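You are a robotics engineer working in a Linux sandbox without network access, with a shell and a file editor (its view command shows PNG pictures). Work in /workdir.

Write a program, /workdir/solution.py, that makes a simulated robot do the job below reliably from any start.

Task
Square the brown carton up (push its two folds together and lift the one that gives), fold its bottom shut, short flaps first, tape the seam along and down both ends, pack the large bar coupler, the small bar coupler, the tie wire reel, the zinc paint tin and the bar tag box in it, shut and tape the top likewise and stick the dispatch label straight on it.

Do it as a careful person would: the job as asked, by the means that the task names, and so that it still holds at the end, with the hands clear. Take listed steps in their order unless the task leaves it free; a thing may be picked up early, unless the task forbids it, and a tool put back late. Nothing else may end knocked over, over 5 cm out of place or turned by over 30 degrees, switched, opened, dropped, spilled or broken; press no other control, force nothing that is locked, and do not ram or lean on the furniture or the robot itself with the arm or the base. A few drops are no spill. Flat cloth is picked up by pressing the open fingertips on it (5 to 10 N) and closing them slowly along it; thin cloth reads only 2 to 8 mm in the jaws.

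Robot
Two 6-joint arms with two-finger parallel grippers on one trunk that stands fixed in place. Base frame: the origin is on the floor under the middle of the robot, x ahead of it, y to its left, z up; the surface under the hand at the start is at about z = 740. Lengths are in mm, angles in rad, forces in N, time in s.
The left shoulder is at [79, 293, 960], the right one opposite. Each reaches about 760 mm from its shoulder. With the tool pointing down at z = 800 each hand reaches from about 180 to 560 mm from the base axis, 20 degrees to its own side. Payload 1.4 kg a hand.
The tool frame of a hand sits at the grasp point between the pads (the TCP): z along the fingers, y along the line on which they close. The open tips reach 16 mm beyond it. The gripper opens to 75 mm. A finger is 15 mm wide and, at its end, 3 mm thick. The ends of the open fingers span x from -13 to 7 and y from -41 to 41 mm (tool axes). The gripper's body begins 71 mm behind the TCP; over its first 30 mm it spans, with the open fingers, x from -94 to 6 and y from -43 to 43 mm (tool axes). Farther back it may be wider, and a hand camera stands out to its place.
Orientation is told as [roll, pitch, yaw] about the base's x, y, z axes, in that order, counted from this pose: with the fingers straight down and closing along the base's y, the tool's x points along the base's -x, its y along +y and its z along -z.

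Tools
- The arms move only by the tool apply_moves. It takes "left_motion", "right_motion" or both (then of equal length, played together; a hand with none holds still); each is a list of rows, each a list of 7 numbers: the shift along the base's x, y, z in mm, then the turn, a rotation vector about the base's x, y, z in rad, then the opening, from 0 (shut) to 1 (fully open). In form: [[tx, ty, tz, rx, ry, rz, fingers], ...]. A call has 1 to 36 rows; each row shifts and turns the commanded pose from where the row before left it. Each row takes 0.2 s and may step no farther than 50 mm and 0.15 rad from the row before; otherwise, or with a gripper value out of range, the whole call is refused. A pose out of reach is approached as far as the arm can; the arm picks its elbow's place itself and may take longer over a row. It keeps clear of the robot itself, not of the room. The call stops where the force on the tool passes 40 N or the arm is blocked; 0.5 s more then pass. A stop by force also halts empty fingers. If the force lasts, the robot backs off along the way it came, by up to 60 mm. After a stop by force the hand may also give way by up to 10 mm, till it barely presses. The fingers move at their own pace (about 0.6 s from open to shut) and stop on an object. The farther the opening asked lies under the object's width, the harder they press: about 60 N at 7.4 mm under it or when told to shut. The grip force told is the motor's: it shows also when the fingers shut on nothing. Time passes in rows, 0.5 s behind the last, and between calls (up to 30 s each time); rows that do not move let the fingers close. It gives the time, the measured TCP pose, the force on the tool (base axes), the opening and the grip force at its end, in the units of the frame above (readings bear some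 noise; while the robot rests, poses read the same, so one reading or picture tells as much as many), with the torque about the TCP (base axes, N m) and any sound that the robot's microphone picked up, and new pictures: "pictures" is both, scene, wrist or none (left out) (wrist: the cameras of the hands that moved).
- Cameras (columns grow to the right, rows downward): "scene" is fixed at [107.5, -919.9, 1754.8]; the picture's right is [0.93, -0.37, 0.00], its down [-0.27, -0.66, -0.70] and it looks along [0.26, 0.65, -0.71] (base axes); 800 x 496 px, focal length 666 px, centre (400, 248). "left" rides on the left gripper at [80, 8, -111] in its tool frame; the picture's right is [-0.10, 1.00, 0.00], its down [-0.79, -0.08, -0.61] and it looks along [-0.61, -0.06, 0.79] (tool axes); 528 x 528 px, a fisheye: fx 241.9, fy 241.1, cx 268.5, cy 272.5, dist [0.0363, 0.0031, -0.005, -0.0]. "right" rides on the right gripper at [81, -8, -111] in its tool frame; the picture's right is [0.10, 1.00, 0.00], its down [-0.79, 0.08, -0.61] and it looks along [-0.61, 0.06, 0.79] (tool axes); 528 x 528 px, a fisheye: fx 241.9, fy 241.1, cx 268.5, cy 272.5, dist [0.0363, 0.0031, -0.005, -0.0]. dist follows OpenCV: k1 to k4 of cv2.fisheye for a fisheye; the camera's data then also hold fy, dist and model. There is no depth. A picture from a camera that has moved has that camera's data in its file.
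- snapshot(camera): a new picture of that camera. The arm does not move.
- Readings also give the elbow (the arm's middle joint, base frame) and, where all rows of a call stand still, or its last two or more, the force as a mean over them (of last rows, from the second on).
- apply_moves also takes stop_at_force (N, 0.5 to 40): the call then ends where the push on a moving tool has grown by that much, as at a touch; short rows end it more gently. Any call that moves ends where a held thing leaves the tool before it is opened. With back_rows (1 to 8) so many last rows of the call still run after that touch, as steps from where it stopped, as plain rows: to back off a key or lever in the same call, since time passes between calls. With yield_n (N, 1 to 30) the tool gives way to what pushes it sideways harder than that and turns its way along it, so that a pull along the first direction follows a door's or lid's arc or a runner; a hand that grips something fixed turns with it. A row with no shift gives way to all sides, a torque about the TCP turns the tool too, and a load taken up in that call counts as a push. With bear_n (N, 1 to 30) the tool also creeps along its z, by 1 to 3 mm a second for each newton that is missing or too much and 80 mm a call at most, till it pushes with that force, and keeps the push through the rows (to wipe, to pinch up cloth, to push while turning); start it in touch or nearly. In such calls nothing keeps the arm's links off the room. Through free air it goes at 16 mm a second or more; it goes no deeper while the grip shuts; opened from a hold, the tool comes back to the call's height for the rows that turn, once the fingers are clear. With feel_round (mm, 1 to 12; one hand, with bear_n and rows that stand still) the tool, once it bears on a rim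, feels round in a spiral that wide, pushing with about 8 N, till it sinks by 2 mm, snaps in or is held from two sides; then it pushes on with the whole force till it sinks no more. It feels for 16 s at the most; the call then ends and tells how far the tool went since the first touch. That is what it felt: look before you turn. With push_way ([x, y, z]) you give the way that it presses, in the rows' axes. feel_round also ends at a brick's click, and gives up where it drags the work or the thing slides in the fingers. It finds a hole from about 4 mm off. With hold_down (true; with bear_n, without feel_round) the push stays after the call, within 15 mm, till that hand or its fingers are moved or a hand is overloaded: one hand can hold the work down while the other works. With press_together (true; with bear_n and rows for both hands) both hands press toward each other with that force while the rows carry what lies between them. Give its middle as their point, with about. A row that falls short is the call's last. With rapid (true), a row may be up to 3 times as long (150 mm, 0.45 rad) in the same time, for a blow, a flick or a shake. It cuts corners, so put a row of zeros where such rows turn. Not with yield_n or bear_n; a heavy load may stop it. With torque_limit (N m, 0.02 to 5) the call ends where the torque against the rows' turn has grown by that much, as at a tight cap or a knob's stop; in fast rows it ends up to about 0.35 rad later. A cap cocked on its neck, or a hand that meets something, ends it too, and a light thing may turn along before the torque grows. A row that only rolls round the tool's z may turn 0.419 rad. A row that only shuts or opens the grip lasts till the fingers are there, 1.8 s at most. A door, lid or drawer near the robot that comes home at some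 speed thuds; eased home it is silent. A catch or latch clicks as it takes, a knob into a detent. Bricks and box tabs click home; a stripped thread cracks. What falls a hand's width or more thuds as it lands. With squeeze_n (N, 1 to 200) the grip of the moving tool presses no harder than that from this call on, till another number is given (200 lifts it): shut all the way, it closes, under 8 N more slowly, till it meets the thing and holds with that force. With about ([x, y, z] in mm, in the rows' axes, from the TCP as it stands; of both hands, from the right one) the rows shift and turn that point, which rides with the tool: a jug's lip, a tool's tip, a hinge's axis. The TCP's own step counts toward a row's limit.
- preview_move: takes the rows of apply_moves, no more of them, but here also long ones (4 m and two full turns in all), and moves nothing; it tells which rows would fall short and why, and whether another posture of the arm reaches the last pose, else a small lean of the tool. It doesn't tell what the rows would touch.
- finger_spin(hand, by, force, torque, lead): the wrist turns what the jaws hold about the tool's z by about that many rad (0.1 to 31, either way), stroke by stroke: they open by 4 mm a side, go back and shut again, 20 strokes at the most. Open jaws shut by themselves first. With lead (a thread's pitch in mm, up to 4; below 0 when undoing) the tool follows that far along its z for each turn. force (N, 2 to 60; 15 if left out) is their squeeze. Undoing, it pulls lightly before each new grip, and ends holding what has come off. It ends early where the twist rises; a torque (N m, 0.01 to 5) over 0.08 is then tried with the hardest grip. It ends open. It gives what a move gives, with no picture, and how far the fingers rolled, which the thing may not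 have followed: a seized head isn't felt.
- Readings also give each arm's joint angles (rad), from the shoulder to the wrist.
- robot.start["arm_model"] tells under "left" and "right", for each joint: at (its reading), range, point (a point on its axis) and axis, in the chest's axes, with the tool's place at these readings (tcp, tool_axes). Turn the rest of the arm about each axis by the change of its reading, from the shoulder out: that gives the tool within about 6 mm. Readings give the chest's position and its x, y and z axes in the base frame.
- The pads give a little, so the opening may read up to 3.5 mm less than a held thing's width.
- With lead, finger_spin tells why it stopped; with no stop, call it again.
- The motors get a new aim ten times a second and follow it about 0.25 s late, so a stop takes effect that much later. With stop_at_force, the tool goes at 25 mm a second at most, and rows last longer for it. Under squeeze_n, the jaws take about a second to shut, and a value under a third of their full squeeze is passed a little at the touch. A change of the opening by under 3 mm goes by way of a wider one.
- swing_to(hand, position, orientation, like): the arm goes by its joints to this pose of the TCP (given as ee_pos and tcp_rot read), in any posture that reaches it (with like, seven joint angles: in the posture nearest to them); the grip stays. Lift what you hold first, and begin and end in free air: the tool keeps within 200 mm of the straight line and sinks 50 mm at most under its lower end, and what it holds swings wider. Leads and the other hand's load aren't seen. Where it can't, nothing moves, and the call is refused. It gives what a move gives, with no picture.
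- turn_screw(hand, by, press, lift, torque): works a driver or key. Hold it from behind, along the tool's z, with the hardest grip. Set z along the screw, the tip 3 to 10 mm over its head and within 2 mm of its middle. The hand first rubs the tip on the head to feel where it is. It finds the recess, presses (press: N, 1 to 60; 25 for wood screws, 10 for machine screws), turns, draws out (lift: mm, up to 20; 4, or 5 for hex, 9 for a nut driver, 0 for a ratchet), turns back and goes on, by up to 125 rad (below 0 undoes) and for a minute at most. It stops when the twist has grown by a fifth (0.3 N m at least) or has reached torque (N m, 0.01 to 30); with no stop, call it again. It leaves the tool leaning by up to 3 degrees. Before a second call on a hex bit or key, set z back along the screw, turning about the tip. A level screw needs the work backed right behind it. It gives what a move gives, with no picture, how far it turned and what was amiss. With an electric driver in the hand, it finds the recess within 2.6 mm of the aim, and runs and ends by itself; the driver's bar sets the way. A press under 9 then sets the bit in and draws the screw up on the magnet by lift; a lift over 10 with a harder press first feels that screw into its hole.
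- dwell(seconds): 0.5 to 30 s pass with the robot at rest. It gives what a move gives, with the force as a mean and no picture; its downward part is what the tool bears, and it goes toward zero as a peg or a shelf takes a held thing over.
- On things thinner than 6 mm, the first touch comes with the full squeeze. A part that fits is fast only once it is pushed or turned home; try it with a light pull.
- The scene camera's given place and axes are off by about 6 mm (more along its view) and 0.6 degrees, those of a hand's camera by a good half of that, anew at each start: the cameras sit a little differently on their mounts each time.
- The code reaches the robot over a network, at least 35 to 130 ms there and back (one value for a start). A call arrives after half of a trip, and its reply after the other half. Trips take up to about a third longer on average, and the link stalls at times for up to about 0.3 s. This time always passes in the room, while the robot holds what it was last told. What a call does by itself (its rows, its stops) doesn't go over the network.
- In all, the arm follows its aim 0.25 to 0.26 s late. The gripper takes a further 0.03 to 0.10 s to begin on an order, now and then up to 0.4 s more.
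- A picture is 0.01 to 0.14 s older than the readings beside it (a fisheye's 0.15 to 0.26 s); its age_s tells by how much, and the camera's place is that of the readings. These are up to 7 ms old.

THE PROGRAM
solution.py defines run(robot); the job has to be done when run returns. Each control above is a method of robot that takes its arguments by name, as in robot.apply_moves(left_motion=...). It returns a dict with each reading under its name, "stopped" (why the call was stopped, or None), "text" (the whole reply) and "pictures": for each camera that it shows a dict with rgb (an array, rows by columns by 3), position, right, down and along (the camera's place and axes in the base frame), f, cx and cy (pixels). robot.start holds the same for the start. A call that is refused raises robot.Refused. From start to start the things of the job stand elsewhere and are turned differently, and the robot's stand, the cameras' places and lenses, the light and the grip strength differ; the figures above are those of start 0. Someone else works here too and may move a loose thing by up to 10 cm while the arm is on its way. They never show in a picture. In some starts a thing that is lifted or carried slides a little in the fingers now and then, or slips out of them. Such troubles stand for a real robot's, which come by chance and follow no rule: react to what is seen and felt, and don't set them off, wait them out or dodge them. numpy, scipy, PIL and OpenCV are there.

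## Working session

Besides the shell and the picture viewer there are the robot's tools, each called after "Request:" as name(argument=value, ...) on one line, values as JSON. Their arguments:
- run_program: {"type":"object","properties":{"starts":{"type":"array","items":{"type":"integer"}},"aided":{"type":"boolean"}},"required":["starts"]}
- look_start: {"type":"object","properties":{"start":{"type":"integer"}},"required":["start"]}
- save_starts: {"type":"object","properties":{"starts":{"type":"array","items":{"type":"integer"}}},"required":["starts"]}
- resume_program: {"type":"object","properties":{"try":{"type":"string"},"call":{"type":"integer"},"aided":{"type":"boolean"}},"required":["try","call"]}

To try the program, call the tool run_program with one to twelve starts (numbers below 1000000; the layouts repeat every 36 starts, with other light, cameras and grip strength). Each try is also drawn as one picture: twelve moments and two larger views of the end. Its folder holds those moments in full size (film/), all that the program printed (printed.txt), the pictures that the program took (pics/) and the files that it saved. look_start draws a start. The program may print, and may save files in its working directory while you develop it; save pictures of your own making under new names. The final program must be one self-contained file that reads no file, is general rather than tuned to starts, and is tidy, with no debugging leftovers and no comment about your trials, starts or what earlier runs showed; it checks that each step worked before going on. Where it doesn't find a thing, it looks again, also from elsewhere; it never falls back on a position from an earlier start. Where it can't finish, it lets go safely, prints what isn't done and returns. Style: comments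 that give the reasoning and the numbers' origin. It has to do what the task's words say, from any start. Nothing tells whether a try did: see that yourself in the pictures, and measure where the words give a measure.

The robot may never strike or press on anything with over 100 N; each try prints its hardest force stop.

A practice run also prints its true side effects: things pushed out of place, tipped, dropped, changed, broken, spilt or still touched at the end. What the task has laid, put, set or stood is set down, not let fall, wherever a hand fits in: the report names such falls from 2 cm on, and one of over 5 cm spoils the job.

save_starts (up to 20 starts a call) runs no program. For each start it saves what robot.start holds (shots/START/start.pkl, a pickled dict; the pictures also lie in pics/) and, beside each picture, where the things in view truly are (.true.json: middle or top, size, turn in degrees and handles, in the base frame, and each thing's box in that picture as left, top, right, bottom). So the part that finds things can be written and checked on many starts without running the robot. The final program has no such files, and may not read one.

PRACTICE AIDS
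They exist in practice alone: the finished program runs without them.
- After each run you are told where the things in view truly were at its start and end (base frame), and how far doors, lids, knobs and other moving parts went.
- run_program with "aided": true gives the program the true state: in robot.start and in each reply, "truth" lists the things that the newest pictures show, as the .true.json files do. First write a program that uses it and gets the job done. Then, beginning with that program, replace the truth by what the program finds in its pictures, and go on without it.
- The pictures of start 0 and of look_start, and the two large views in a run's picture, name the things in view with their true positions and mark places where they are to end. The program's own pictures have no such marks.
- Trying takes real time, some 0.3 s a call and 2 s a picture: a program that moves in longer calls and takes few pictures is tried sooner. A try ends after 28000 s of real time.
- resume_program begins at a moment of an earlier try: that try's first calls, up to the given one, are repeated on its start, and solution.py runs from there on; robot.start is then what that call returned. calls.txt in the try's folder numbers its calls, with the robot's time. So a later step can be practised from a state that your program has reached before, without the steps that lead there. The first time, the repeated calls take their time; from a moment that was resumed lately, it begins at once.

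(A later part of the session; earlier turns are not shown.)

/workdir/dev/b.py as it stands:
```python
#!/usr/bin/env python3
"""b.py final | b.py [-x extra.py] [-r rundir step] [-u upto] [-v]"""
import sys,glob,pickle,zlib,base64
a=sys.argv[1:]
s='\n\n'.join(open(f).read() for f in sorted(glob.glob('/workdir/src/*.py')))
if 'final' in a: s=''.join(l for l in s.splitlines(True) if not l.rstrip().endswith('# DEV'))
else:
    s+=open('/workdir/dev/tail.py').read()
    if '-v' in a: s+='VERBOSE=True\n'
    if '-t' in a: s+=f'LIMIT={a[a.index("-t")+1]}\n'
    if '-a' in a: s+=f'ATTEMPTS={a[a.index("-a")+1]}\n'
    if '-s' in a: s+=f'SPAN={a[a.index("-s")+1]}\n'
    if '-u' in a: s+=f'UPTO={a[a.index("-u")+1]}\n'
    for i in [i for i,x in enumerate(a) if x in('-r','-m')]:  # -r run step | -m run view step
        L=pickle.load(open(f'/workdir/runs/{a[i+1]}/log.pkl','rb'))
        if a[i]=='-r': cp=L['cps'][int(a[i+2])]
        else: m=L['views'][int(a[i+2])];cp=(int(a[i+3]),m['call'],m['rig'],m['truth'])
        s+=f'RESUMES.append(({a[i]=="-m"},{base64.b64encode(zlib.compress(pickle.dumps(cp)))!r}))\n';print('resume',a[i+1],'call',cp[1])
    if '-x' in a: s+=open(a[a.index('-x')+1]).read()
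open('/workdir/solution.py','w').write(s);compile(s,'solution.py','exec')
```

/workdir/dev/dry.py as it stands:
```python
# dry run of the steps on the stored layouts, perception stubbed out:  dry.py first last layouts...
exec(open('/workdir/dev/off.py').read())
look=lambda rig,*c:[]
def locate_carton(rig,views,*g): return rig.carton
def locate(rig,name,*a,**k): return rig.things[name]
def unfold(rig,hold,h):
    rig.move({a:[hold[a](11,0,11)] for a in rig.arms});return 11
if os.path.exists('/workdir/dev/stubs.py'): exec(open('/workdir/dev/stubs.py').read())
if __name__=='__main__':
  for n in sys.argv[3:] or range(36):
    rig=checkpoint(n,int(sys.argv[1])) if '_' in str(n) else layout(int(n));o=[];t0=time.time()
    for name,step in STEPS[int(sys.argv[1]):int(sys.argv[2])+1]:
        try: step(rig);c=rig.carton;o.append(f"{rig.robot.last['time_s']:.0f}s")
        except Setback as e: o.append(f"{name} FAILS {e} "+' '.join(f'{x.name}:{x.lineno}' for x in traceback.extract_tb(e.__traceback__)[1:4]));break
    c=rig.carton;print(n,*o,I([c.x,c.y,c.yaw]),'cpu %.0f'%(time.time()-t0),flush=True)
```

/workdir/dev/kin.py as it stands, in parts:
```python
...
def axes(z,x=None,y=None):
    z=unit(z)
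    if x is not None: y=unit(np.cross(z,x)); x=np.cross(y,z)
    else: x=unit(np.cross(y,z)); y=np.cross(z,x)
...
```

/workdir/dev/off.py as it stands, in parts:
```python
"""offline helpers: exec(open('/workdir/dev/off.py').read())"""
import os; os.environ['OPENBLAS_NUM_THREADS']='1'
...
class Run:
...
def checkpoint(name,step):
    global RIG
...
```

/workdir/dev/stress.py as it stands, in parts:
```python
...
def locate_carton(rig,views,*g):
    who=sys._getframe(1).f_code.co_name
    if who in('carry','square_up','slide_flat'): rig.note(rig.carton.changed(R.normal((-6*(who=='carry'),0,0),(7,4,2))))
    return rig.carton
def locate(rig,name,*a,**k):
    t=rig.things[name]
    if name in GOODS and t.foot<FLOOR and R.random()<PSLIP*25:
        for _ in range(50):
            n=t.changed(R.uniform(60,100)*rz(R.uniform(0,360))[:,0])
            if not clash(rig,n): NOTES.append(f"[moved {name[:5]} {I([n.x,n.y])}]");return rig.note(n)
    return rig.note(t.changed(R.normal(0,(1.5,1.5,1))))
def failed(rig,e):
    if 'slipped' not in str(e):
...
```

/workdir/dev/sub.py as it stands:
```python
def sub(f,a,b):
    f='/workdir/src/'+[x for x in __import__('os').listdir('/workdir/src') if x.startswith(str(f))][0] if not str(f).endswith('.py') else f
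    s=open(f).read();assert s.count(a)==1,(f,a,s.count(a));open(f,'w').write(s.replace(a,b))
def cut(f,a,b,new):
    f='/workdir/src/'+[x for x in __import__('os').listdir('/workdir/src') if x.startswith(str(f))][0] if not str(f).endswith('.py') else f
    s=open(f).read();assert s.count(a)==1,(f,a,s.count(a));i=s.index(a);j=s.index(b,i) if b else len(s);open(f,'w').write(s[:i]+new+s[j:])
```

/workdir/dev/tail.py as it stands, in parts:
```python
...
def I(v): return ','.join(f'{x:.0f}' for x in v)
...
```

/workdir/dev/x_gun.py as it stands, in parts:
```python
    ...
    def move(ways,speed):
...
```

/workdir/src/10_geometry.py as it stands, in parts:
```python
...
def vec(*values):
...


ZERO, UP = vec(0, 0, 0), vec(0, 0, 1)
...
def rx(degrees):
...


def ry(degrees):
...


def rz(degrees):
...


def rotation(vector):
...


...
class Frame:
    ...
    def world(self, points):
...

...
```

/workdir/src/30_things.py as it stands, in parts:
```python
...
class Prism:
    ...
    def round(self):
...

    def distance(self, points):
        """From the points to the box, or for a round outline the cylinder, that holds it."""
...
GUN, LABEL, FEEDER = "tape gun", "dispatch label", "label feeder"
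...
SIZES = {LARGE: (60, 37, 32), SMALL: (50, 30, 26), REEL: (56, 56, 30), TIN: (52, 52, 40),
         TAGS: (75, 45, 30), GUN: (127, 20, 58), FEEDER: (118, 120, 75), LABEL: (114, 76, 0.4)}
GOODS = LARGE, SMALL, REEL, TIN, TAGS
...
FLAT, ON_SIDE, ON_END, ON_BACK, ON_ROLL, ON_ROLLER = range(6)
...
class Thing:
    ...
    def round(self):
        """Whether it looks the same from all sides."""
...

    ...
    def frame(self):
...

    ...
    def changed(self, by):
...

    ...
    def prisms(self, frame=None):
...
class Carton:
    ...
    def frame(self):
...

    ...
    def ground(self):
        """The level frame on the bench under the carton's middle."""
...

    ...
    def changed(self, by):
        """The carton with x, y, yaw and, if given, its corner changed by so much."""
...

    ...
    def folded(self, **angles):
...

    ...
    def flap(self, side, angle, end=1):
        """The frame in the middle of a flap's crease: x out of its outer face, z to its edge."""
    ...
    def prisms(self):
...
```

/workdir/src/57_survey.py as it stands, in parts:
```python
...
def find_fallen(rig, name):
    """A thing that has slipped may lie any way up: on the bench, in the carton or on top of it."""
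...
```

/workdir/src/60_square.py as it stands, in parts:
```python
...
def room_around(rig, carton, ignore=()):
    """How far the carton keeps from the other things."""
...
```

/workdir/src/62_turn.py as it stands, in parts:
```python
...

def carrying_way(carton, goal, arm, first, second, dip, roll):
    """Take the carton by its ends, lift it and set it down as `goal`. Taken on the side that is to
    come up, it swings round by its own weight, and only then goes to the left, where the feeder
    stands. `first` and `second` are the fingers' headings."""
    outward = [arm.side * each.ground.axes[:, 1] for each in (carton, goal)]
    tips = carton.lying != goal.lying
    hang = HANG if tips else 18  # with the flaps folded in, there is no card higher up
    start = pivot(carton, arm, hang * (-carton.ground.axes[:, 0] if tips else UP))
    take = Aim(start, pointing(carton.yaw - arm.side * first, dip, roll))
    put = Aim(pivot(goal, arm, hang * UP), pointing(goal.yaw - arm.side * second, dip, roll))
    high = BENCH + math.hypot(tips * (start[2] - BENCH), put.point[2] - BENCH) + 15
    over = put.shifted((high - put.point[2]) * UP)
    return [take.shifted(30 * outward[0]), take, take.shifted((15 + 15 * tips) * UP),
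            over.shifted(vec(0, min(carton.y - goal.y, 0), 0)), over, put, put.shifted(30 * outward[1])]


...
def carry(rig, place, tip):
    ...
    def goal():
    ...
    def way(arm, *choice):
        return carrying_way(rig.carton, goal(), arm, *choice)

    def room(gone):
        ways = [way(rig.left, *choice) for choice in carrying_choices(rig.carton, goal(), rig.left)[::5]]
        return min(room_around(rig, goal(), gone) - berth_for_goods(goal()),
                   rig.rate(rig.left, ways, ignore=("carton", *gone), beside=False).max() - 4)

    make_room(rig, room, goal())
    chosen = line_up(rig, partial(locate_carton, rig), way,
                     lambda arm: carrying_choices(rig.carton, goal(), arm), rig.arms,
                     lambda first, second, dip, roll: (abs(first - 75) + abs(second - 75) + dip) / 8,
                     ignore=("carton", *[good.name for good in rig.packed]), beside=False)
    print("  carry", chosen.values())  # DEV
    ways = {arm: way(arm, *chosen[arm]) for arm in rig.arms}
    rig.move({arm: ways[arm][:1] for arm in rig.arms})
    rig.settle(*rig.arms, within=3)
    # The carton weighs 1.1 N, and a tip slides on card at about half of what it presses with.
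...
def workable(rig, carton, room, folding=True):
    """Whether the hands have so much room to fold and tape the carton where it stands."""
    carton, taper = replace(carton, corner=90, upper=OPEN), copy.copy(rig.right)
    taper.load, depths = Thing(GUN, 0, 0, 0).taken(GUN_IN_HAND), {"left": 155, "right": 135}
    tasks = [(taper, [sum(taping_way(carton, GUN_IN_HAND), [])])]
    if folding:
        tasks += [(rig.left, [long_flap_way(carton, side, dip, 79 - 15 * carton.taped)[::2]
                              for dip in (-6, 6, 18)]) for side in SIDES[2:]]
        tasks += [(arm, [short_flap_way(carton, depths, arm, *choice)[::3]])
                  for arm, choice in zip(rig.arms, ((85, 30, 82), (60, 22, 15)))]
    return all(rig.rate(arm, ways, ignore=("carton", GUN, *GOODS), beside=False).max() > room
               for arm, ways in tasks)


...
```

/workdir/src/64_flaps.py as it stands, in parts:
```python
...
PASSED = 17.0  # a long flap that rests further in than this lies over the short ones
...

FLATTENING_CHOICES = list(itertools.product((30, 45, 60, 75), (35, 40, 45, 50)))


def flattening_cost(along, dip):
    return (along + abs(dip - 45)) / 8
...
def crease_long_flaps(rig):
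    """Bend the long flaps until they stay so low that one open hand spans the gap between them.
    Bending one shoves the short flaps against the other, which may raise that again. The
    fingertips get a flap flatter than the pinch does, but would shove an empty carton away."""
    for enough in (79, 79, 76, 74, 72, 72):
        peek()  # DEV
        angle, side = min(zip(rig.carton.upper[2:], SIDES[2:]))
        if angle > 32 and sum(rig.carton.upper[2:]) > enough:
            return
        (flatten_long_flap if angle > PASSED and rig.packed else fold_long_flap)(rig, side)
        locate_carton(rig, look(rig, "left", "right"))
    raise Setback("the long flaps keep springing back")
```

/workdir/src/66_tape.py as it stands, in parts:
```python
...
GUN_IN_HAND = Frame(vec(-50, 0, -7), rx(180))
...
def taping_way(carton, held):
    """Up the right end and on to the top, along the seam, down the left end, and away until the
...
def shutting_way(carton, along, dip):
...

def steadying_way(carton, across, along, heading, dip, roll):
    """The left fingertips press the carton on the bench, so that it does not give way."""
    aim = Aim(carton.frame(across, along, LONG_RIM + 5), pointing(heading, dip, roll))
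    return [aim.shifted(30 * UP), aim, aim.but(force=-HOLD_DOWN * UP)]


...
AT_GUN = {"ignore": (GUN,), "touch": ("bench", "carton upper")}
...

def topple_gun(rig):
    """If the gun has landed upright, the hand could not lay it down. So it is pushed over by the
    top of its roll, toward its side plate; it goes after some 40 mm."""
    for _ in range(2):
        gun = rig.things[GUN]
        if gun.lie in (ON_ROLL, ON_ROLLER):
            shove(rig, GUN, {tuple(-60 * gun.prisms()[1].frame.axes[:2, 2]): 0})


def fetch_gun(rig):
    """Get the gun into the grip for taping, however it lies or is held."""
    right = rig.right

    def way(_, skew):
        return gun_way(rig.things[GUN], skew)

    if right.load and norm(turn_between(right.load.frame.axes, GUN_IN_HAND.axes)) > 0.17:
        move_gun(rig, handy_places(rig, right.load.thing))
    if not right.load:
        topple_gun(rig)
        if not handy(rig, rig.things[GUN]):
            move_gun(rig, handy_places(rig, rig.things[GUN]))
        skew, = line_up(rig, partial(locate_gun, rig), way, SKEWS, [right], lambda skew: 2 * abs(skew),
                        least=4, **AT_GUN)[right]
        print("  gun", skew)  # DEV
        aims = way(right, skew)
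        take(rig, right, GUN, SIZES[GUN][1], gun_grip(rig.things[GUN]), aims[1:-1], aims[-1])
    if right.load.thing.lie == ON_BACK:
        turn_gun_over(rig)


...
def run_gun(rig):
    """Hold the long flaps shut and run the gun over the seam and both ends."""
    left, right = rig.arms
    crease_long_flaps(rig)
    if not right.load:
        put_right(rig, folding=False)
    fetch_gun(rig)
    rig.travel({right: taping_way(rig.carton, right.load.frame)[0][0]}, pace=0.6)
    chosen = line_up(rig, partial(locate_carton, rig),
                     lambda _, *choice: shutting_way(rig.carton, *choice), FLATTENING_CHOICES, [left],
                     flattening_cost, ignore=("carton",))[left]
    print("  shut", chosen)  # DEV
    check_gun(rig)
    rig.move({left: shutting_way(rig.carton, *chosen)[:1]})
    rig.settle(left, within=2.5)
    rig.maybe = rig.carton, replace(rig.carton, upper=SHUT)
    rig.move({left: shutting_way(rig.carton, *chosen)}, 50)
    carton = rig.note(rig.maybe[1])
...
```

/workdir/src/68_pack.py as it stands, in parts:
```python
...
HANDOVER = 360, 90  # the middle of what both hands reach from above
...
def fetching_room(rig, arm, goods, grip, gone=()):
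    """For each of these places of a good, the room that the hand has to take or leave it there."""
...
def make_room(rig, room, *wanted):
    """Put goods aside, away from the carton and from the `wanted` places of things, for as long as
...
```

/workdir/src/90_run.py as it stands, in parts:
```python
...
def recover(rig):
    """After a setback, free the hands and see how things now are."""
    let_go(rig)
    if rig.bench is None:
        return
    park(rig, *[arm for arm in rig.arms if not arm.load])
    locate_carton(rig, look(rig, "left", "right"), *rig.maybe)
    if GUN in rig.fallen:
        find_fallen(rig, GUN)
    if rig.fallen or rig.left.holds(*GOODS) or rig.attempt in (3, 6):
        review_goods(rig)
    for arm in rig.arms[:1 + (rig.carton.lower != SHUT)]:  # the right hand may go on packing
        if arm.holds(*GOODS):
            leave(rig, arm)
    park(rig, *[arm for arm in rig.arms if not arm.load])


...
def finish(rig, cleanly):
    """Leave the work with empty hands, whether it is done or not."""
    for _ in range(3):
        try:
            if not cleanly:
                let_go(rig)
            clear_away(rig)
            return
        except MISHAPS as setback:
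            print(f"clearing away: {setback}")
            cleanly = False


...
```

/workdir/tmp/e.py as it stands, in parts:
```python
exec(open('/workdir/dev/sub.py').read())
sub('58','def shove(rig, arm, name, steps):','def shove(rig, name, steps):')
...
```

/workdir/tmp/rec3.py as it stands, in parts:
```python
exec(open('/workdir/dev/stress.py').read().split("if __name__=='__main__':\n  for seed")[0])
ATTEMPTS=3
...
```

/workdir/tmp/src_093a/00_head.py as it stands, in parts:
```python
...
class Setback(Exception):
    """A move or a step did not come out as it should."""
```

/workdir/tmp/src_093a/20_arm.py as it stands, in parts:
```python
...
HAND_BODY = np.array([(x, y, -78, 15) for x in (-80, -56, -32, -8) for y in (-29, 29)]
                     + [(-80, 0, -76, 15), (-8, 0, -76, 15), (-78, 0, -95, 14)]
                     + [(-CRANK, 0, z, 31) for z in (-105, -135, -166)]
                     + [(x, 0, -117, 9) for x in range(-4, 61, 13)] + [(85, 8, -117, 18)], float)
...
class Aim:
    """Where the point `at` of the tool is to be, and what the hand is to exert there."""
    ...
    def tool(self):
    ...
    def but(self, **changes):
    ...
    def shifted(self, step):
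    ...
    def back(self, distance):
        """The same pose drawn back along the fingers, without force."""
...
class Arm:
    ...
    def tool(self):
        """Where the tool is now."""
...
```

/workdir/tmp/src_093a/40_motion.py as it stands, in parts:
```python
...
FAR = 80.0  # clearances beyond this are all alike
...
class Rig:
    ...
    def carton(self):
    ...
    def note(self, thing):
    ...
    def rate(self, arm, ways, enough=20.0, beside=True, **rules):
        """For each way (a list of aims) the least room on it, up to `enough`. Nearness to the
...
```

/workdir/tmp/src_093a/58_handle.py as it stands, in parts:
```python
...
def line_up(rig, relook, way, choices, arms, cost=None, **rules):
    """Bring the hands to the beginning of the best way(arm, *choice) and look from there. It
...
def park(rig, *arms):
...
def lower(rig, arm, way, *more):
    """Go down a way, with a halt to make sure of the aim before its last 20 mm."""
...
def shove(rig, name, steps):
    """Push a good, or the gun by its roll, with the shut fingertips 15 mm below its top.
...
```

```bash
cd /workdir; cp -r src tmp/src_097; python3 - <<'E'
exec(open('/workdir/dev/sub.py').read())
# flattening
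sub(64,'''FLATTENING_CHOICES = list(itertools.product((30, 45, 60, 75), (35, 40, 45, 50)))


def flattening_cost''','''# At the shallower dips the hand reaches further, but its camera hangs beside the carton's left end.
FLATTENING_CHOICES = list(itertools.product((30, 45, 60, 75), (20, 28, 35, 40, 45, 50)))


def flattening_cost''')
sub(66,'''def steadying_way(''','''SHUTTING_CHOICES = [(along, dip) for along, dip in FLATTENING_CHOICES if dip >= 35]


def steadying_way(''')
sub(66,'shutting_way(rig.carton, *choice), FLATTENING_CHOICES, [left]','shutting_way(rig.carton, *choice), SHUTTING_CHOICES, [left]')
sub(64,'''        (flatten_long_flap if angle > PASSED and rig.packed else fold_long_flap)(rig, side)
''','''        pressing = angle > PASSED and rig.packed and rig.attempt % 3 != 2
        (flatten_long_flap if pressing else fold_long_flap)(rig, side)
''')
sub(64,'''but would shove an empty carton away."""''','''but would shove an empty carton away.
    Every third attempt does without them, in case they cannot get at the flap."""''')
sub(62,'''    tasks = [(taper, [sum(taping_way(carton, GUN_IN_HAND), [])])]
''','''    tasks = [(taper, [sum(taping_way(carton, GUN_IN_HAND), [])]),
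             (rig.left, [shutting_way(carton, 60, 35)[::5]])]
''')
# take_up
sub(68,'''    for _ in range(3):
        good = rig.things[name]
        room = [fetching_room(rig, rig.right, [good], grip)[0] for grip in grips]
        if max(room) > 4:
            break
''','''    # Far to the left the right arm comes near the robot's body and sees less truly. There it wants
    # more room, and after a failure it leaves the good to the left hand.
    wary = (15 + FAR * rig.attempt) * (rig.things[name].y > HANDOVER[1] + 50)
    for enough in (max(wary, 4), 4, 4):
        good = rig.things[name]
        room = [fetching_room(rig, rig.right, [good], grip)[0] for grip in grips]
        if max(room) > enough:
            break
''')
# gun first
sub(90,'''    locate_carton(rig, look(rig, "left", "right"), *rig.maybe)
    if GUN''','''    if GUN in rig.fallen and rig.tape_laid:  # it may lie on the carton and hide much of it
        find_fallen(rig, GUN)
    locate_carton(rig, look(rig, "left", "right"), *(() if rig.tape_laid else rig.maybe))
    if GUN''')
# swing
sub(62,'def carrying_way(carton, goal, arm, first, second, dip, roll):','''def swinging_place(rig, goal):
    """Where the carton swings round, counted from its goal. As it swings, its far lower edge
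    sweeps out by up to 60 mm, and must not come to rest on the feeder to its left."""
    aside, ahead = vec(0, min(rig.carton.y - goal.y, 0), 0), 60 * goal.ground.axes[:, 0]
    crowded = rig.carton.lying and room_around(rig, goal.changed(aside + ahead), (*GOODS, "board")) < 0
    return aside - 0.8 * ahead * crowded


def carrying_way(carton, goal, swing, arm, first, second, dip, roll):''')
sub(62,'''it swings round by its own weight, and only then goes to the left, where the feeder
    stands. `first` and `second` are the fingers' headings."""''','''it swings round by its own weight, at `swing` from the goal. `first` and `second` are
    the fingers' headings."""''')
sub(62,'over.shifted(vec(0, min(carton.y - goal.y, 0), 0)), over','over.shifted(swing), over')
sub(62,'return carrying_way(rig.carton, goal(), arm, *choice)','return carrying_way(rig.carton, goal(), swing, arm, *choice)')
sub(62,'''    make_room(rig, room, goal())
    chosen''','''    swing = swinging_place(rig, goal())
    print("  swing", I(swing))  # DEV
    make_room(rig, room, goal())
    chosen''')
# lean
cut(66,'def topple_gun(rig):','def fetch_gun','''def leaning_way(gun, spin, pitch, lean):
    """Down around the upright gun's handle, with it round the edge on which it stands, and away.
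    At a `lean` above 0 it goes toward its side plate."""
    grip = Aim(vec(gun.x, gun.y, max(gun.frame.origin[2] - 14, gun.foot + 5)),
               rz(gun.yaw + spin) @ ry(pitch) @ rx(180), 65)
    side = -np.sign(lean) * gun.prisms()[1].frame.axes[:, 2]
    edge = vec(gun.x, gun.y, gun.foot) + SIZES[GUN][2] / 2 * side
    turns = [rotation(math.radians(abs(angle)) * np.cross(UP, side)) for angle in (lean / 2, lean)]
    half, over = (Aim(edge + turn @ (grip.point - edge) + 3 * UP, turn @ grip.axes, 48) for turn in turns)
    return [grip.shifted(75 * UP), grip.shifted(40 * UP), grip, half, over, over.back(50).shifted(15 * UP)]


def lean_gun(rig):
    """Take the upright gun by its handle, lean it well past the 25 degrees at which it tips, and
    let it sink on to its side. It returns whether the hand had the room for that."""
    right, body = rig.right, HAND_BODY * vec(1, rig.right.side, 1, 1)

    def way(_, *choice):
        return leaning_way(rig.things[GUN], *choice)

    def clear(aim):
        return all((prism.distance(aim.tool.world(body[:, :3])) > body[:, 3] + 6).all()
                   for prism in rig.things[GUN].prisms())

    choices = [choice for choice in itertools.product((0, 180), range(-45, 46, 15), (65, 55, 45, -60, -45))
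               if clear(way(right, *choice)[2])]
    if rig.rate(right, [way(right, *choice) for choice in choices], **AT_GUN).max() < 3:
        return False
    choice = line_up(rig, partial(locate_gun, rig), way, choices, [right],
                     lambda spin, pitch, lean: abs(pitch) / 8 - lean / 4, least=-3, **AT_GUN)[right]
    print("  lean", choice)  # DEV
    aims = way(right, *choice)
    rig.fallen.append(GUN)
    lower(rig, right, aims[1:3])
    rig.grip(right, 0)
    rig.move({right: [aim.but(gap=0) for aim in aims[3:5]]}, 45)
    rig.grip(right, aims[-1].gap)
    rig.move({right: aims[-1:]}, 30)
    find_fallen(rig, GUN)
    return True


def topple_gun(rig):
    """If the gun has landed upright, the hand could not lay it down. On its roll, it is pushed over
    by the top, toward its side plate; it goes after some 40 mm. On its roller it would only slide."""
    for _ in range(4):
        gun = rig.things[GUN]
        if gun.lie not in (ON_ROLL, ON_ROLLER):
            return
        if not ((gun.lie == ON_ROLLER or rig.attempt > 1) and lean_gun(rig)):
            shove(rig, GUN, {tuple(-60 * gun.prisms()[1].frame.axes[:2, 2]): 0})
    raise Setback("the gun does not lie down")


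''')
E
cat > tmp/q2.py <<'E'
exec(open('/workdir/dev/off.py').read())
rig=checkpoint('097_start55',4);park(rig,*rig.arms);g=rig.things[GUN];body=HAND_BODY*vec(1,-1,1,1)
for lie in (ON_ROLLER,ON_ROLL):
  for x,y,yaw in ((497,-579,42),(462,-546,80),(420,-545,118),(430,-500,10),(440,-400,-60),(380,-560,-20),(400,-450,30)):
    n=rig.note(replace(g,x=x,y=y,yaw=yaw,lie=lie))
    ch=[c for c in itertools.product((0,180),range(-45,46,15),(65,55,45,-60,-45)) if all((p.distance(leaning_way(n,*c)[2].tool.world(body[:,:3]))>body[:,3]+6).all() for p in n.prisms())]
    r=rig.rate(rig.right,[leaning_way(n,*c) for c in ch],**AT_GUN);o=np.argsort(-(r-[abs(c[1])/8-c[2]/4 for c in ch]-100*(r<3)))[:3]
    print(lie,x,y,yaw,len(ch),[(ch[i],round(r[i])) for i in o])
E
(python3 tmp/q2.py > tmp/o1.txt 2>&1 &); python3 dev/dry.py 1 5 29 2>&1 | grep -E "swing|cpu|carry d|place"; cat tmp/o1.txt
```

```text
  place 10 0,440,-137,6
  swing 0,-68,0
  carry dict_values([(70, 60, 25, -180), (70, 70, 15, -90)])
  place 10 0,440,-137,6
  swing 0,0,0
  carry dict_values([(70, 70, 15, -150), (80, 80, 15, -120)])
  place 10 22,430,-153,6
  swing -48,-5,0
  carry dict_values([(70, 60, 15, 30), (80, 70, 15, -90)])
29 55s 71s 109s 255s 288s 430,-153,6 cpu 31
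5 497 -579 42 35 [((0, 0, 55), 15), ((0, -15, 45), 18), ((0, 0, 65), 11)]
5 462 -546 80 35 [((0, 0, 55), 18), ((0, 0, 45), 20), ((0, 0, 65), 11)]
5 420 -545 118 35 [((0, 0, 55), 18), ((0, 0, 45), 20), ((0, 0, 65), 11)]
5 430 -500 10 35 [((180, 15, 45), 20), ((180, 30, 45), 19), ((180, 30, 55), 14)]
5 440 -400 -60 35 [((180, 15, -45), 20), ((180, 15, -60), 14), ((180, 30, -45), 0)]
5 380 -560 -20 35 [((180, 15, 45), 20), ((180, 15, 55), 17), ((180, 30, 45), 19)]
5 400 -450 30 35 [((180, 15, 45), 12), ((180, 30, 45), 12), ((0, -15, 45), 4)]
4 497 -579 42 35 [((0, -15, -45), 20), ((180, 30, -45), 19), ((180, 45, -45), 20)]
4 462 -546 80 35 [((0, 0, -45), 20), ((0, 0, -60), 20), ((0, -15, -45), -197)]
4 420 -545 118 35 [((0, 0, -45), 20), ((0, 0, -60), 20), ((0, -15, -45), -441)]
4 430 -500 10 35 [((180, 45, 45), 20), ((180, 15, -45), 20), ((180, 30, -45), 20)]
4 440 -400 -60 35 [((180, 15, 55), 20), ((180, 15, 65), 15), ((180, 15, 45), 20)]
4 380 -560 -20 35 [((180, 30, 55), 18), ((180, 30, 45), 20), ((180, 45, 55), 18)]
4 400 -450 30 35 [((180, 30, -45), 11), ((180, 15, -45), 4), ((180, 15, -60), -7)]
```

```bash
cd /workdir; sed -n 60,80p dev/stress.py; python3 - <<'E'
exec(open('/workdir/dev/sub.py').read())
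sub('/workdir/dev/stress.py','''    return rig.carton
def locate(''','''    if who in('fold_in','crease_long_flaps'): rig.note(rig.carton.changed(R.normal((4*(who=='fold_in'),0,-1.5),(5,4,2.5))))
    if who=='crease_long_flaps' and R.random()<.5 and min(rig.carton.upper[2:])>36 and max(rig.carton.upper[2:])<45: rig.note(rig.carton.folded(far=33))
    return rig.carton
def locate(''')
sub('/workdir/dev/stress.py','R.normal(0,(1.5,1.5,1))))\ndef failed','R.normal(0,(2.5,2.5,1.5))))\ndef failed')
exec(open('/workdir/dev/off.py').read())
r=Run('097_start55');print([(i,m['call'],m['camera']) for i,m in enumerate(r.meta) if 160<m['call']<172])
r=Run('097_start70');print([(i,m['call'],m['camera']) for i,m in enumerate(r.meta) if 430<m['call']<440])
E
```

```text
  for seed in eval(sys.argv[1]):
    if seed%36 in(8,18) and len(sys.argv)<3: continue
    rig=setup(seed);ok='ok';t0=time.time()
    with contextlib.redirect_stdout(open(f'/workdir/tmp/st/{seed}.txt','w')):
        for i,step in enumerate(STEPS[1:],1):
            try: good=carry_out(rig,*step)
            except Exception as e: NOTES.append('CRASH '+repr(e)+'>'.join(f'{x.name}:{x.lineno}' for x in traceback.extract_tb(e.__traceback__)[1:]));good=False
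            if not good: ok=f'FAIL{i}';pickle.dump((_dumps(rig),rig.robot._r.o),open(f'/workdir/tmp/st/{seed}.pkl','wb'));break
    print(seed,f'L{seed%36}',ok,f'{time.time()-t0:.0f}s',*NOTES,flush=True)
[(66, 165, 'left'), (67, 166, 'right'), (68, 167, 'scene')]
[(128, 435, 'left'), (129, 436, 'right'), (130, 437, 'scene')]
```

```bash
cd /workdir; python3 dev/b.py -t 900 -a 4 -s 1 -m 097_start55 68 4 -r 097_start1001 5; cp -r src tmp/src_098; (nice -n 19 timeout 1500 python3 dev/stress.py "[72+(7*i)%36 for i in range(36)]" > tmp/stress1.txt 2>&1 &)
```

```text
resume 097_start55 call 167
resume 097_start1001 call 226
```

Request:
resume_program(try="097_start55", call=167, aided=true)

```text
start 55: the program ran to its end; ended at 435 s after 57 calls; force stops 0; side effects: none; picture: runs/098_start55/film.png
truly, at the start (base frame, mm): brown carton middle [443.0, -94.0, 742.0], turned -75.0 degrees; large bar coupler middle [462.0, 94.0, 756.0], turned 111.0 degrees; brown carton inside top [400.0, -106.0, 828.0], turned -75.0 degrees; small bar coupler middle [345.0, 95.0, 753.0], turned 173.0 degrees; tie wire reel middle [476.0, 176.0, 755.0], turned -2.0 degrees; zinc paint tin middle [376.0, 344.0, 760.0], turned 172.0 degrees; bar tag box middle [457.0, 269.0, 755.0], turned 99.0 degrees; dispatch label middle [568.0, 186.0, 815.0], turned -94.0 degrees; brown carton left bottom flap middle [347.0, -84.0, 749.0], turned to 0.0 degrees (shut 90.0, open 0.0); brown carton front bottom flap middle [352.0, -119.0, 742.0], turned to 0.0 degrees (shut 90.0, open 0.0); brown carton left wall middle [433.0, -60.0, 749.0], turned to 2.0 degrees (shut 90.0, open 0.0); brown carton back bottom flap middle [397.0, -283.0, 752.0], turned to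 0.0 degrees (shut 90.0, open 0.0); brown carton left top flap middle [520.0, -36.0, 749.0], turned to 0.0 degrees (shut 90.0, open 0.0); brown carton front top flap middle [533.0, -69.0, 742.0], turned to 0.0 degrees (shut 90.0, open 0.0); brown carton back wall middle [488.0, -258.0, 752.0], turned to 178.0 degrees (shut 90.0, open 0.0); brown carton back top flap middle [578.0, -233.0, 752.0], turned to 0.0 degrees (shut 90.0, open 0.0)
truly, at the end (base frame, mm): brown carton middle [343.0, -145.0, 876.0], turned -87.0 degrees; brown carton inside top [430.0, -140.0, 921.0], turned -87.0 degrees; small bar coupler middle [345.0, 95.0, 753.0], turned 173.0 degrees; zinc paint tin middle [376.0, 344.0, 760.0], turned 172.0 degrees; bar tag box middle [457.0, 269.0, 755.0], turned 99.0 degrees; dispatch label middle [568.0, 186.0, 815.0], turned -94.0 degrees; brown carton left wall middle [423.0, -21.0, 876.0], turned to 88.1 degrees (shut 90.0, open 0.0); brown carton left bottom flap middle [424.0, -64.0, 923.0], turned to 90.0 degrees (shut 90.0, open 0.0); brown carton right bottom flap middle [436.0, -221.0, 923.0], turned to 90.0 degrees (shut 90.0, open 0.0); brown carton right wall middle [437.0, -264.0, 876.0], turned to 88.1 degrees (shut 90.0, open 0.0); brown carton left top flap middle [423.0, -21.0, 787.0], turned to 0.0 degrees (shut 90.0, open 0.0); brown carton front bottom flap middle [386.0, -142.0, 927.0], turned to 90.3 degrees (shut 90.0, open 0.0); brown carton back bottom flap middle [474.0, -143.0, 927.0], turned to 90.0 degrees (shut 90.0, open 0.0); brown carton back wall middle [517.0, -140.0, 876.0], turned to 91.9 degrees (shut 90.0, open 0.0); brown carton right top flap middle [437.0, -264.0, 787.0], turned to -0.0 degrees (shut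 90.0, open 0.0); label feeder middle [594.0, 184.0, 777.0], turned -94.0 degrees
truly, parts that move: brown carton left bottom flap turns from 90 (shut) to 0 (open) degrees: 0 at the start, 0 to 163.1 on the way, 90 at the end; brown carton front bottom flap turns from 90 (shut) to 0 (open) degrees: 0 at the start, -3.5 to 90.3 on the way, 90.3 at the end; brown carton left wall turns from 90 (shut) to 0 (open) degrees: 2 at the start, 2 to 135 on the way, 88.1 at the end; brown carton back bottom flap turns from 90 (shut) to 0 (open) degrees: 0 at the start, -3.5 to 90.2 on the way, 90 at the end; brown carton left top flap turns from 90 (shut) to 0 (open) degrees: 0 at the start, 0 to 0 on the way, 0 at the end; brown carton front top flap turns from 90 (shut) to 0 (open) degrees: 0 at the start, -0.6 to 0.8 on the way, 0.8 at the end; brown carton back wall turns from 90 (shut) to 0 (open) degrees: 178 at the start, 45 to 178 on the way, 91.9 at the end; brown carton back top flap turns from 90 (shut) to 0 (open) degrees: 0 at the start, 0 to 2 on the way, 0.8 at the end
```

Request:
resume_program(try="097_start1001", call=226, aided=true)

```text
start 1001: the program ran to its end; ended at 472 s after 26 calls; force stops 0; side effects: none; picture: runs/099_start1001/film.png
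truly, at the start (base frame, mm): brown carton middle [529.0, -210.0, 742.0], turned -68.0 degrees; large bar coupler middle [466.0, 48.0, 756.0], turned 42.0 degrees; brown carton inside top [487.0, -227.0, 828.0], turned -68.0 degrees; small bar coupler middle [410.0, 271.0, 753.0], turned -39.0 degrees; tie wire reel middle [377.0, -55.0, 755.0], turned -8.0 degrees; zinc paint tin middle [414.0, 167.0, 760.0], turned -91.0 degrees; bar tag box middle [537.0, 201.0, 755.0], turned 108.0 degrees; dispatch label middle [586.0, 14.0, 815.0], turned -94.0 degrees; brown carton left bottom flap middle [432.0, -211.0, 749.0], turned to 0.0 degrees (shut 90.0, open 0.0); brown carton front bottom flap middle [442.0, -245.0, 742.0], turned to 0.0 degrees (shut 90.0, open 0.0); brown carton left wall middle [516.0, -178.0, 749.0], turned to 2.0 degrees (shut 90.0, open 0.0); brown carton left top flap middle [599.0, -144.0, 749.0], turned to 0.0 degrees (shut 90.0, open 0.0); brown carton back bottom flap middle [505.0, -403.0, 752.0], turned to 0.0 degrees (shut 90.0, open 0.0); brown carton front top flap middle [616.0, -175.0, 742.0], turned to 0.0 degrees (shut 90.0, open 0.0); label feeder middle [612.0, 12.0, 777.0], turned -94.0 degrees
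truly, at the end (base frame, mm): brown carton middle [528.0, -144.0, 792.0], turned -83.0 degrees; large bar coupler middle [466.0, 48.0, 756.0], turned 42.0 degrees; brown carton inside top [442.0, -155.0, 748.0], turned -83.0 degrees; small bar coupler middle [410.0, 271.0, 753.0], turned -39.0 degrees; tie wire reel middle [488.0, 297.0, 755.0], turned 22.0 degrees; zinc paint tin middle [414.0, 167.0, 760.0], turned -91.0 degrees; bar tag box middle [537.0, 201.0, 755.0], turned 108.0 degrees; dispatch label middle [586.0, 14.0, 815.0], turned -94.0 degrees; brown carton right top flap middle [457.0, -278.0, 882.0], turned to 1.4 degrees (shut 90.0, open 0.0); brown carton left top flap middle [427.0, -38.0, 882.0], turned to 1.4 degrees (shut 90.0, open 0.0); brown carton left wall middle [427.0, -37.0, 792.0], turned to 87.7 degrees (shut 90.0, open 0.0); brown carton right wall middle [457.0, -279.0, 792.0], turned to 87.7 degrees (shut 90.0, open 0.0); brown carton left bottom flap middle [434.0, -80.0, 746.0], turned to 90.0 degrees (shut 90.0, open 0.0); brown carton right bottom flap middle [450.0, -236.0, 746.0], turned to 90.0 degrees (shut 90.0, open 0.0); brown carton back top flap middle [357.0, -172.0, 886.0], turned to 0.7 degrees (shut 90.0, open 0.0); brown carton front top flap middle [527.0, -144.0, 886.0], turned to 1.1 degrees (shut 90.0, open 0.0)
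truly, parts that move: brown carton left bottom flap turns from 90 (shut) to 0 (open) degrees: 0 at the start, 0 to 163.3 on the way, 90 at the end; brown carton front bottom flap turns from 90 (shut) to 0 (open) degrees: 0 at the start, -1.6 to 90.3 on the way, 90.2 at the end; brown carton left wall turns from 90 (shut) to 0 (open) degrees: 2 at the start, 2 to 135 on the way, 87.7 at the end; brown carton left top flap turns from 90 (shut) to 0 (open) degrees: 0 at the start, 0 to 6.7 on the way, 1.4 at the end; brown carton back bottom flap turns from 90 (shut) to 0 (open) degrees: 0 at the start, -1.7 to 90.3 on the way, 90.1 at the end; brown carton front top flap turns from 90 (shut) to 0 (open) degrees: 0 at the start, -0.1 to 1.1 on the way, 1.1 at the end; brown carton back top flap turns from 90 (shut) to 0 (open) degrees: 0 at the start, 0 to 1.3 on the way, 0.7 at the end; brown carton back wall turns from 90 (shut) to 0 (open) degrees: 178 at the start, 45 to 178 on the way, 92.3 at the end
```

```bash
cd /workdir; for d in $(ls -d runs/* | tail -2); do echo "## $d"; awk '!/search/ || $0 ~ /-> 0\.[5-9]|-> 1\./' $d/out.txt | cut -c1-170 | head -40; done; cat tmp/stress1.txt | cut -c1-300
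```

```text
## runs/098_start55
== 4 tape the bottom call 167 t 332.4 pics 0 cpu 1 wall 0
   ** 168 stopped in row 1 (right hand): the held thing left the tool; the commanded pose is now the measured one {'stopped in row 1 (right hand)': 'the held thing left t
  search tape gun 5 740 0.58 492,-575 -> 0.67 496,-578,40 true 551,-525,786
  search tape gun 5 740 0.56 495,-575 -> 0.63 497,-577,41 true 551,-525,786
  match 0.82 0.94 268 438,-139,4,89,90,90
  search tape gun 5 740 0.47 492,-575 -> 0.63 497,-580,42 true 551,-525,786
  lean (0, 0, 55)
  search tape gun 0 740 0.57 467,-540 -> 0.78 461,-543,45 true 502,-472,769
  search tape gun 3 740 0.30 447,-545 -> 0.70 453,-539,64 true 502,-472,769
  search tape gun 0 740 0.61 467,-540 -> 0.79 461,-543,46 true 502,-472,769
  search tape gun 3 740 0.30 442,-565 -> 0.67 461,-543,-134 true 502,-472,769
  search tape gun 0 740 0.56 462,-545 -> 0.77 460,-545,44 true 502,-472,769
  gun 0
  grasp tape gun 21.8 of 20
  search tape gun 0 740 0.59 437,-505 -> 0.79 438,-502,20 true 507,-461,769
  gun back 11,9
== 5 turn the carton over call 224 t 435.1 pics 26 cpu 19 wall 183
## runs/099_start1001
== 5 turn the carton over call 226 t 429.1 pics 0 cpu 1 wall 0
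  place 10 8,455,-137,6
  swing 0,0,0
  match 0.87 0.78 478 455,-131,8,88,90,90
  carry dict_values([(70, 60, 15, -180), (80, 80, 15, -120)])
  match 0.94 0.76 501 450,-138,8,90,0,0
  match 0.90 0.28 539 405,-149,8,88,90,90
  place 10 16,460,-153,6
  swing -48,-5,0
  match 0.93 0.67 474 449,-137,7,90,0,0
  match 0.93 0.78 427 451,-141,8,90,0,0
  match 0.93 0.78 428 451,-141,8,90,0,0
  carry dict_values([(70, 70, 25, -180), (80, 70, 15, -90)])
  match 0.93 0.81 482 457,-151,8,90,0,2
  match 0.88 0.50 538 498,-146,9,90,0,0
== 6 pack the large bar coupler call 252 t 472.1 pics 14 cpu 13 wall 77
72 L0 ok 57s
79 L7 ok 49s
86 L14 ok 55s
93 L21 ok 47s
100 L28 ok 67s
107 L35 ok 54s
78 L6 ok 48s
85 L13 ok 52s
92 L20 ok 49s
99 L27 ok 48s
106 L34 ok 56s
77 L5 ok 67s
84 L12 ok 55s
91 L19 ok 56s
98 L26 ok 52s
105 L33 ok 50s
76 L4 ok 42s
83 L11 ok 47s
97 L25 ok 48s
104 L32 ok 48s
75 L3 ok 46s
82 L10 ok 49s
89 L17 ok 64s
96 L24 ok 57s
103 L31 ok 61s
74 L2 ok 55s
81 L9 ok 56s
88 L16 ok 61s
```

```bash
cd /workdir; pkill -f stress.py; (timeout 100 python3 dev/dry.py 6 6 097_start68 2>&1 | tail -4 > tmp/o1.txt &); python3 dev/b.py final; python3 dev/unused.py; awk 'length>108{print FNR": "length}' solution.py; sleep 8; cat tmp/o1.txt; cp solution.py tmp/final_100.py
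```

```text
def run 3380
local play row
local play row
undefined set()
  grasp large bar coupler 60.0 of 60
  stow large bar coupler 8 -14,-97,0,91,36,-2,3,8
  stow large bar coupler 8 -14,-97,0,91,36,-2,3,8
097_start68 49s 458,-136,7 cpu 5
```

Request:
run_program(starts=[91,92,93,94,95,96,97,98,99,100,101,102])

```text
start 91: the program ran to its end; ended at 962 s after 466 calls; force stops 0; side effects: none; picture: runs/100_start91/film.png
truly, at the start (base frame, mm): brown carton middle [443.0, -94.0, 742.0], turned -75.0 degrees; large bar coupler middle [462.0, 94.0, 756.0], turned 111.0 degrees; brown carton inside top [400.0, -106.0, 828.0], turned -75.0 degrees; small bar coupler middle [345.0, 95.0, 753.0], turned 173.0 degrees; tie wire reel middle [476.0, 176.0, 755.0], turned -2.0 degrees; zinc paint tin middle [376.0, 344.0, 760.0], turned 172.0 degrees; bar tag box middle [457.0, 269.0, 755.0], turned 99.0 degrees; dispatch label middle [568.0, 186.0, 815.0], turned -94.0 degrees; brown carton left bottom flap middle [347.0, -84.0, 749.0], turned to 0.0 degrees (shut 90.0, open 0.0); brown carton front bottom flap middle [352.0, -119.0, 742.0], turned to 0.0 degrees (shut 90.0, open 0.0); brown carton left wall middle [433.0, -60.0, 749.0], turned to 2.0 degrees (shut 90.0, open 0.0); brown carton left top flap middle [520.0, -36.0, 749.0], turned to 0.0 degrees (shut 90.0, open 0.0); brown carton back bottom flap middle [397.0, -283.0, 752.0], turned to 0.0 degrees (shut 90.0, open 0.0); brown carton front top flap middle [533.0, -69.0, 742.0], turned to 0.0 degrees (shut 90.0, open 0.0); brown carton back wall middle [488.0, -258.0, 752.0], turned to 178.0 degrees (shut 90.0, open 0.0); label feeder middle [594.0, 184.0, 777.0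], turned -94.0 degrees
truly, at the end (base frame, mm): brown carton middle [534.0, -129.0, 792.0], turned -83.0 degrees; dispatch label middle [406.0, -149.0, 845.0], turned -174.0 degrees; brown carton right top flap middle [458.0, -218.0, 839.0], turned to 89.9 degrees (shut 90.0, open 0.0); brown carton back top flap middle [405.0, -147.0, 843.0], turned to 90.1 degrees (shut 90.0, open 0.0)
truly, parts that move: brown carton left bottom flap turns from 90 (shut) to 0 (open) degrees: 0 at the start, 0 to 163.3 on the way, 89.7 at the end; brown carton front bottom flap turns from 90 (shut) to 0 (open) degrees: 0 at the start, -4.8 to 90.3 on the way, 90 at the end; brown carton left wall turns from 90 (shut) to 0 (open) degrees: 2 at the start, 2 to 134.7 on the way, 89.5 at the end; brown carton left top flap turns from 90 (shut) to 0 (open) degrees: 0 at the start, 0 to 162.8 on the way, 89.9 at the end; brown carton back bottom flap turns from 90 (shut) to 0 (open) degrees: 0 at the start, -5.2 to 90.3 on the way, 90 at the end; brown carton front top flap turns from 90 (shut) to 0 (open) degrees: 0 at the start, 0 to 90.3 on the way, 90.1 at the end; brown carton back wall turns from 90 (shut) to 0 (open) degrees: 178 at the start, 45.3 to 178 on the way, 90.5 at the end; brown carton back top flap turns from 90 (shut) to 0 (open) degrees: 0 at the start, -0.1 to 90.3 on the way, 90.1 at the end
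All done.

start 92: the program ran to its end; ended at 1011 s after 463 calls; force stops 0; side effects: none; picture: runs/100_start92/film.png
truly, at the start (base frame, mm): brown carton middle [407.0, -35.0, 742.0], turned -59.0 degrees; large bar coupler middle [368.0, 233.0, 756.0], turned 10.0 degrees; brown carton inside top [369.0, -58.0, 828.0], turned -59.0 degrees; small bar coupler middle [488.0, 297.0, 753.0], turned -165.0 degrees; tie wire reel middle [453.0, 393.0, 755.0], turned -8.0 degrees; zinc paint tin middle [365.0, 364.0, 760.0], turned -65.0 degrees; bar tag box middle [579.0, 437.0, 755.0], turned 52.0 degrees; dispatch label middle [594.0, 244.0, 815.0], turned -98.0 degrees; brown carton left bottom flap middle [312.0, -51.0, 749.0], turned to 0.0 degrees (shut 90.0, open 0.0); brown carton front bottom flap middle [326.0, -83.0, 742.0], turned to 0.0 degrees (shut 90.0, open 0.0); brown carton left wall middle [389.0, -5.0, 749.0], turned to 2.0 degrees (shut 90.0, open 0.0); brown carton left top flap middle [466.0, 42.0, 749.0], turned to 0.0 degrees (shut 90.0, open 0.0); brown carton front top flap middle [487.0, 13.0, 742.0], turned to 0.0 degrees (shut 90.0, open 0.0); brown carton back bottom flap middle [414.0, -229.0, 752.0], turned to 0.0 degrees (shut 90.0, open 0.0); brown carton back wall middle [494.0, -180.0, 752.0], turned to 178.0 degrees (shut 90.0, open 0.0); brown carton right bottom flap middle [435.0, -257.0, 745.0], turned to -0.0 degrees (shut 90.0, open 0.0)
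truly, at the end (base frame, mm): brown carton middle [546.0, -124.0, 792.0], turned -83.0 degrees; dispatch label middle [418.0, -140.0, 845.0], turned -173.0 degrees; brown carton right top flap middle [469.0, -213.0, 839.0], turned to 89.9 degrees (shut 90.0, open 0.0); brown carton back top flap middle [417.0, -141.0, 843.0], turned to 90.1 degrees (shut 90.0, open 0.0); brown carton front top flap middle [503.0, -129.0, 843.0], turned to 90.1 degrees (shut 90.0, open 0.0)
truly, parts that move: brown carton left bottom flap turns from 90 (shut) to 0 (open) degrees: 0 at the start, 0 to 164.7 on the way, 89.7 at the end; brown carton front bottom flap turns from 90 (shut) to 0 (open) degrees: 0 at the start, -1.7 to 90.3 on the way, 90 at the end; brown carton left wall turns from 90 (shut) to 0 (open) degrees: 2 at the start, 2 to 134.8 on the way, 89.4 at the end; brown carton left top flap turns from 90 (shut) to 0 (open) degrees: 0 at the start, 0 to 163.6 on the way, 89.9 at the end; brown carton front top flap turns from 90 (shut) to 0 (open) degrees: 0 at the start, 0 to 90.3 on the way, 90.1 at the end; brown carton back bottom flap turns from 90 (shut) to 0 (open) degrees: 0 at the start, -1.6 to 90.3 on the way, 90 at the end; brown carton back wall turns from 90 (shut) to 0 (open) degrees: 178 at the start, 45.2 to 178 on the way, 90.6 at the end; brown carton right bottom flap turns from 90 (shut) to 0 (open) degrees: -0 at the start, -0 to 165.3 on the way, 89.7 at the end
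All done.

start 93: the program ran to its end; ended at 1211 s after 659 calls; force stops 1, the hardest at 40 N; side effects: none; picture: runs/100_start93/film.png
truly, at the start (base frame, mm): brown carton middle [460.0, -145.0, 742.0], turned -90.0 degrees; large bar coupler middle [342.0, 81.0, 756.0], turned -57.0 degrees; brown carton inside top [415.0, -145.0, 828.0], turned -90.0 degrees; small bar coupler middle [526.0, 136.0, 753.0], turned -130.0 degrees; tie wire reel middle [451.0, 119.0, 755.0], turned -91.0 degrees; zinc paint tin middle [421.0, 209.0, 760.0], turned -17.0 degrees; bar tag box middle [527.0, 251.0, 755.0], turned -142.0 degrees; dispatch label middle [605.0, 70.0, 815.0], turned -90.0 degrees; brown carton left bottom flap middle [370.0, -110.0, 749.0], turned to 0.0 degrees (shut 90.0, open 0.0); brown carton front bottom flap middle [366.0, -145.0, 742.0], turned to 0.0 degrees (shut 90.0, open 0.0); brown carton left wall middle [460.0, -110.0, 749.0], turned to 2.0 degrees (shut 90.0, open 0.0); brown carton back bottom flap middle [366.0, -315.0, 752.0], turned to 0.0 degrees (shut 90.0, open 0.0); brown carton left top flap middle [550.0, -110.0, 749.0], turned to 0.0 degrees (shut 90.0, open 0.0); brown carton back wall middle [460.0, -315.0, 752.0], turned to 178.0 degrees (shut 90.0, open 0.0); brown carton front top flap middle [554.0, -145.0, 742.0], turned to 0.0 degrees (shut 90.0, open 0.0); brown carton back top flap middle [554.0, -315.0, 752.0], turned to 0.0 degrees (shut 90.0, open 0.0)
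truly, at the end (base frame, mm): brown carton middle [547.0, -131.0, 792.0], turned -84.0 degrees; dispatch label middle [466.0, 33.0, 740.0], turned -75.0 degrees; brown carton right top flap middle [468.0, -218.0, 839.0], turned to 90.0 degrees (shut 90.0, open 0.0); brown carton back top flap middle [417.0, -145.0, 843.0], turned to 90.3 degrees (shut 90.0, open 0.0)
truly, parts that move: brown carton left bottom flap turns from 90 (shut) to 0 (open) degrees: 0 at the start, 0 to 163 on the way, 89.7 at the end; brown carton front bottom flap turns from 90 (shut) to 0 (open) degrees: 0 at the start, -2.9 to 90.3 on the way, 90 at the end; brown carton left wall turns from 90 (shut) to 0 (open) degrees: 2 at the start, 2 to 134.9 on the way, 89.3 at the end; brown carton back bottom flap turns from 90 (shut) to 0 (open) degrees: 0 at the start, -2.3 to 90.3 on the way, 90 at the end; brown carton left top flap turns from 90 (shut) to 0 (open) degrees: 0 at the start, 0 to 164 on the way, 90 at the end; brown carton back wall turns from 90 (shut) to 0 (open) degrees: 178 at the start, 45.1 to 178 on the way, 90.7 at the end; brown carton front top flap turns from 90 (shut) to 0 (open) degrees: 0 at the start, 0 to 90.3 on the way, 90.2 at the end; brown carton back top flap turns from 90 (shut) to 0 (open) degrees: 0 at the start, 0 to 90.3 on the way, 90.3 at the end
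pack the large bar coupler: the large bar coupler has slipped out of the fingers
pack the small bar coupler: the small bar coupler has slipped out of the fingers
lay the label on: stopped in row 1 (left hand): the force on the tool passed its limit at 40 N (the readings are from after the stop); the commanded pose is now the measured one
lay the label on: the label feeder is not to be seen
lay the label on: the label feeder is not to be seen
lay the label on: the label feeder is not to be seen
lay the label on: the label feeder is not to be seen
lay the label on: the label feeder is not to be seen
lay the label on: the label feeder is not to be seen
lay the label on: the label feeder is not to be seen
Not done: lay the label on; press the label down

start 94: the program ran to its end; ended at 1031 s after 507 calls; force stops 0; side effects: none; picture: runs/100_start94/film.png
truly, at the start (base frame, mm): brown carton middle [392.0, -128.0, 742.0], turned -96.0 degrees; large bar coupler middle [278.0, 78.0, 756.0], turned 121.0 degrees; brown carton inside top [347.0, -123.0, 828.0], turned -96.0 degrees; small bar coupler middle [362.0, 233.0, 753.0], turned 155.0 degrees; tie wire reel middle [443.0, 173.0, 755.0], turned 92.0 degrees; zinc paint tin middle [652.0, 246.0, 760.0], turned 108.0 degrees; bar tag box middle [276.0, 245.0, 755.0], turned -96.0 degrees; dispatch label middle [550.0, 112.0, 815.0], turned -122.0 degrees; brown carton left bottom flap middle [306.0, -84.0, 749.0], turned to 0.0 degrees (shut 90.0, open 0.0); brown carton front bottom flap middle [298.0, -118.0, 742.0], turned to 0.0 degrees (shut 90.0, open 0.0); brown carton left wall middle [395.0, -93.0, 749.0], turned to 2.0 degrees (shut 90.0, open 0.0); label feeder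 middle [572.0, 99.0, 777.0], turned -122.0 degrees; brown carton back bottom flap middle [281.0, -287.0, 752.0], turned to 0.0 degrees (shut 90.0, open 0.0); brown carton left top flap middle [485.0, -102.0, 749.0], turned to 0.0 degrees (shut 90.0, open 0.0); brown carton back wall middle [374.0, -297.0, 752.0], turned to 178.0 degrees (shut 90.0, open 0.0); brown carton front top flap middle [485.0, -137.0, 742.0], turned to 0.0 degrees (shut 90.0, open 0.0)
truly, at the end (base frame, mm): brown carton middle [544.0, -127.0, 792.0], turned -84.0 degrees; dispatch label middle [413.0, -147.0, 845.0], turned -173.0 degrees; brown carton right top flap middle [466.0, -216.0, 839.0], turned to 89.9 degrees (shut 90.0, open 0.0); brown carton back top flap middle [414.0, -143.0, 843.0], turned to 90.2 degrees (shut 90.0, open 0.0)
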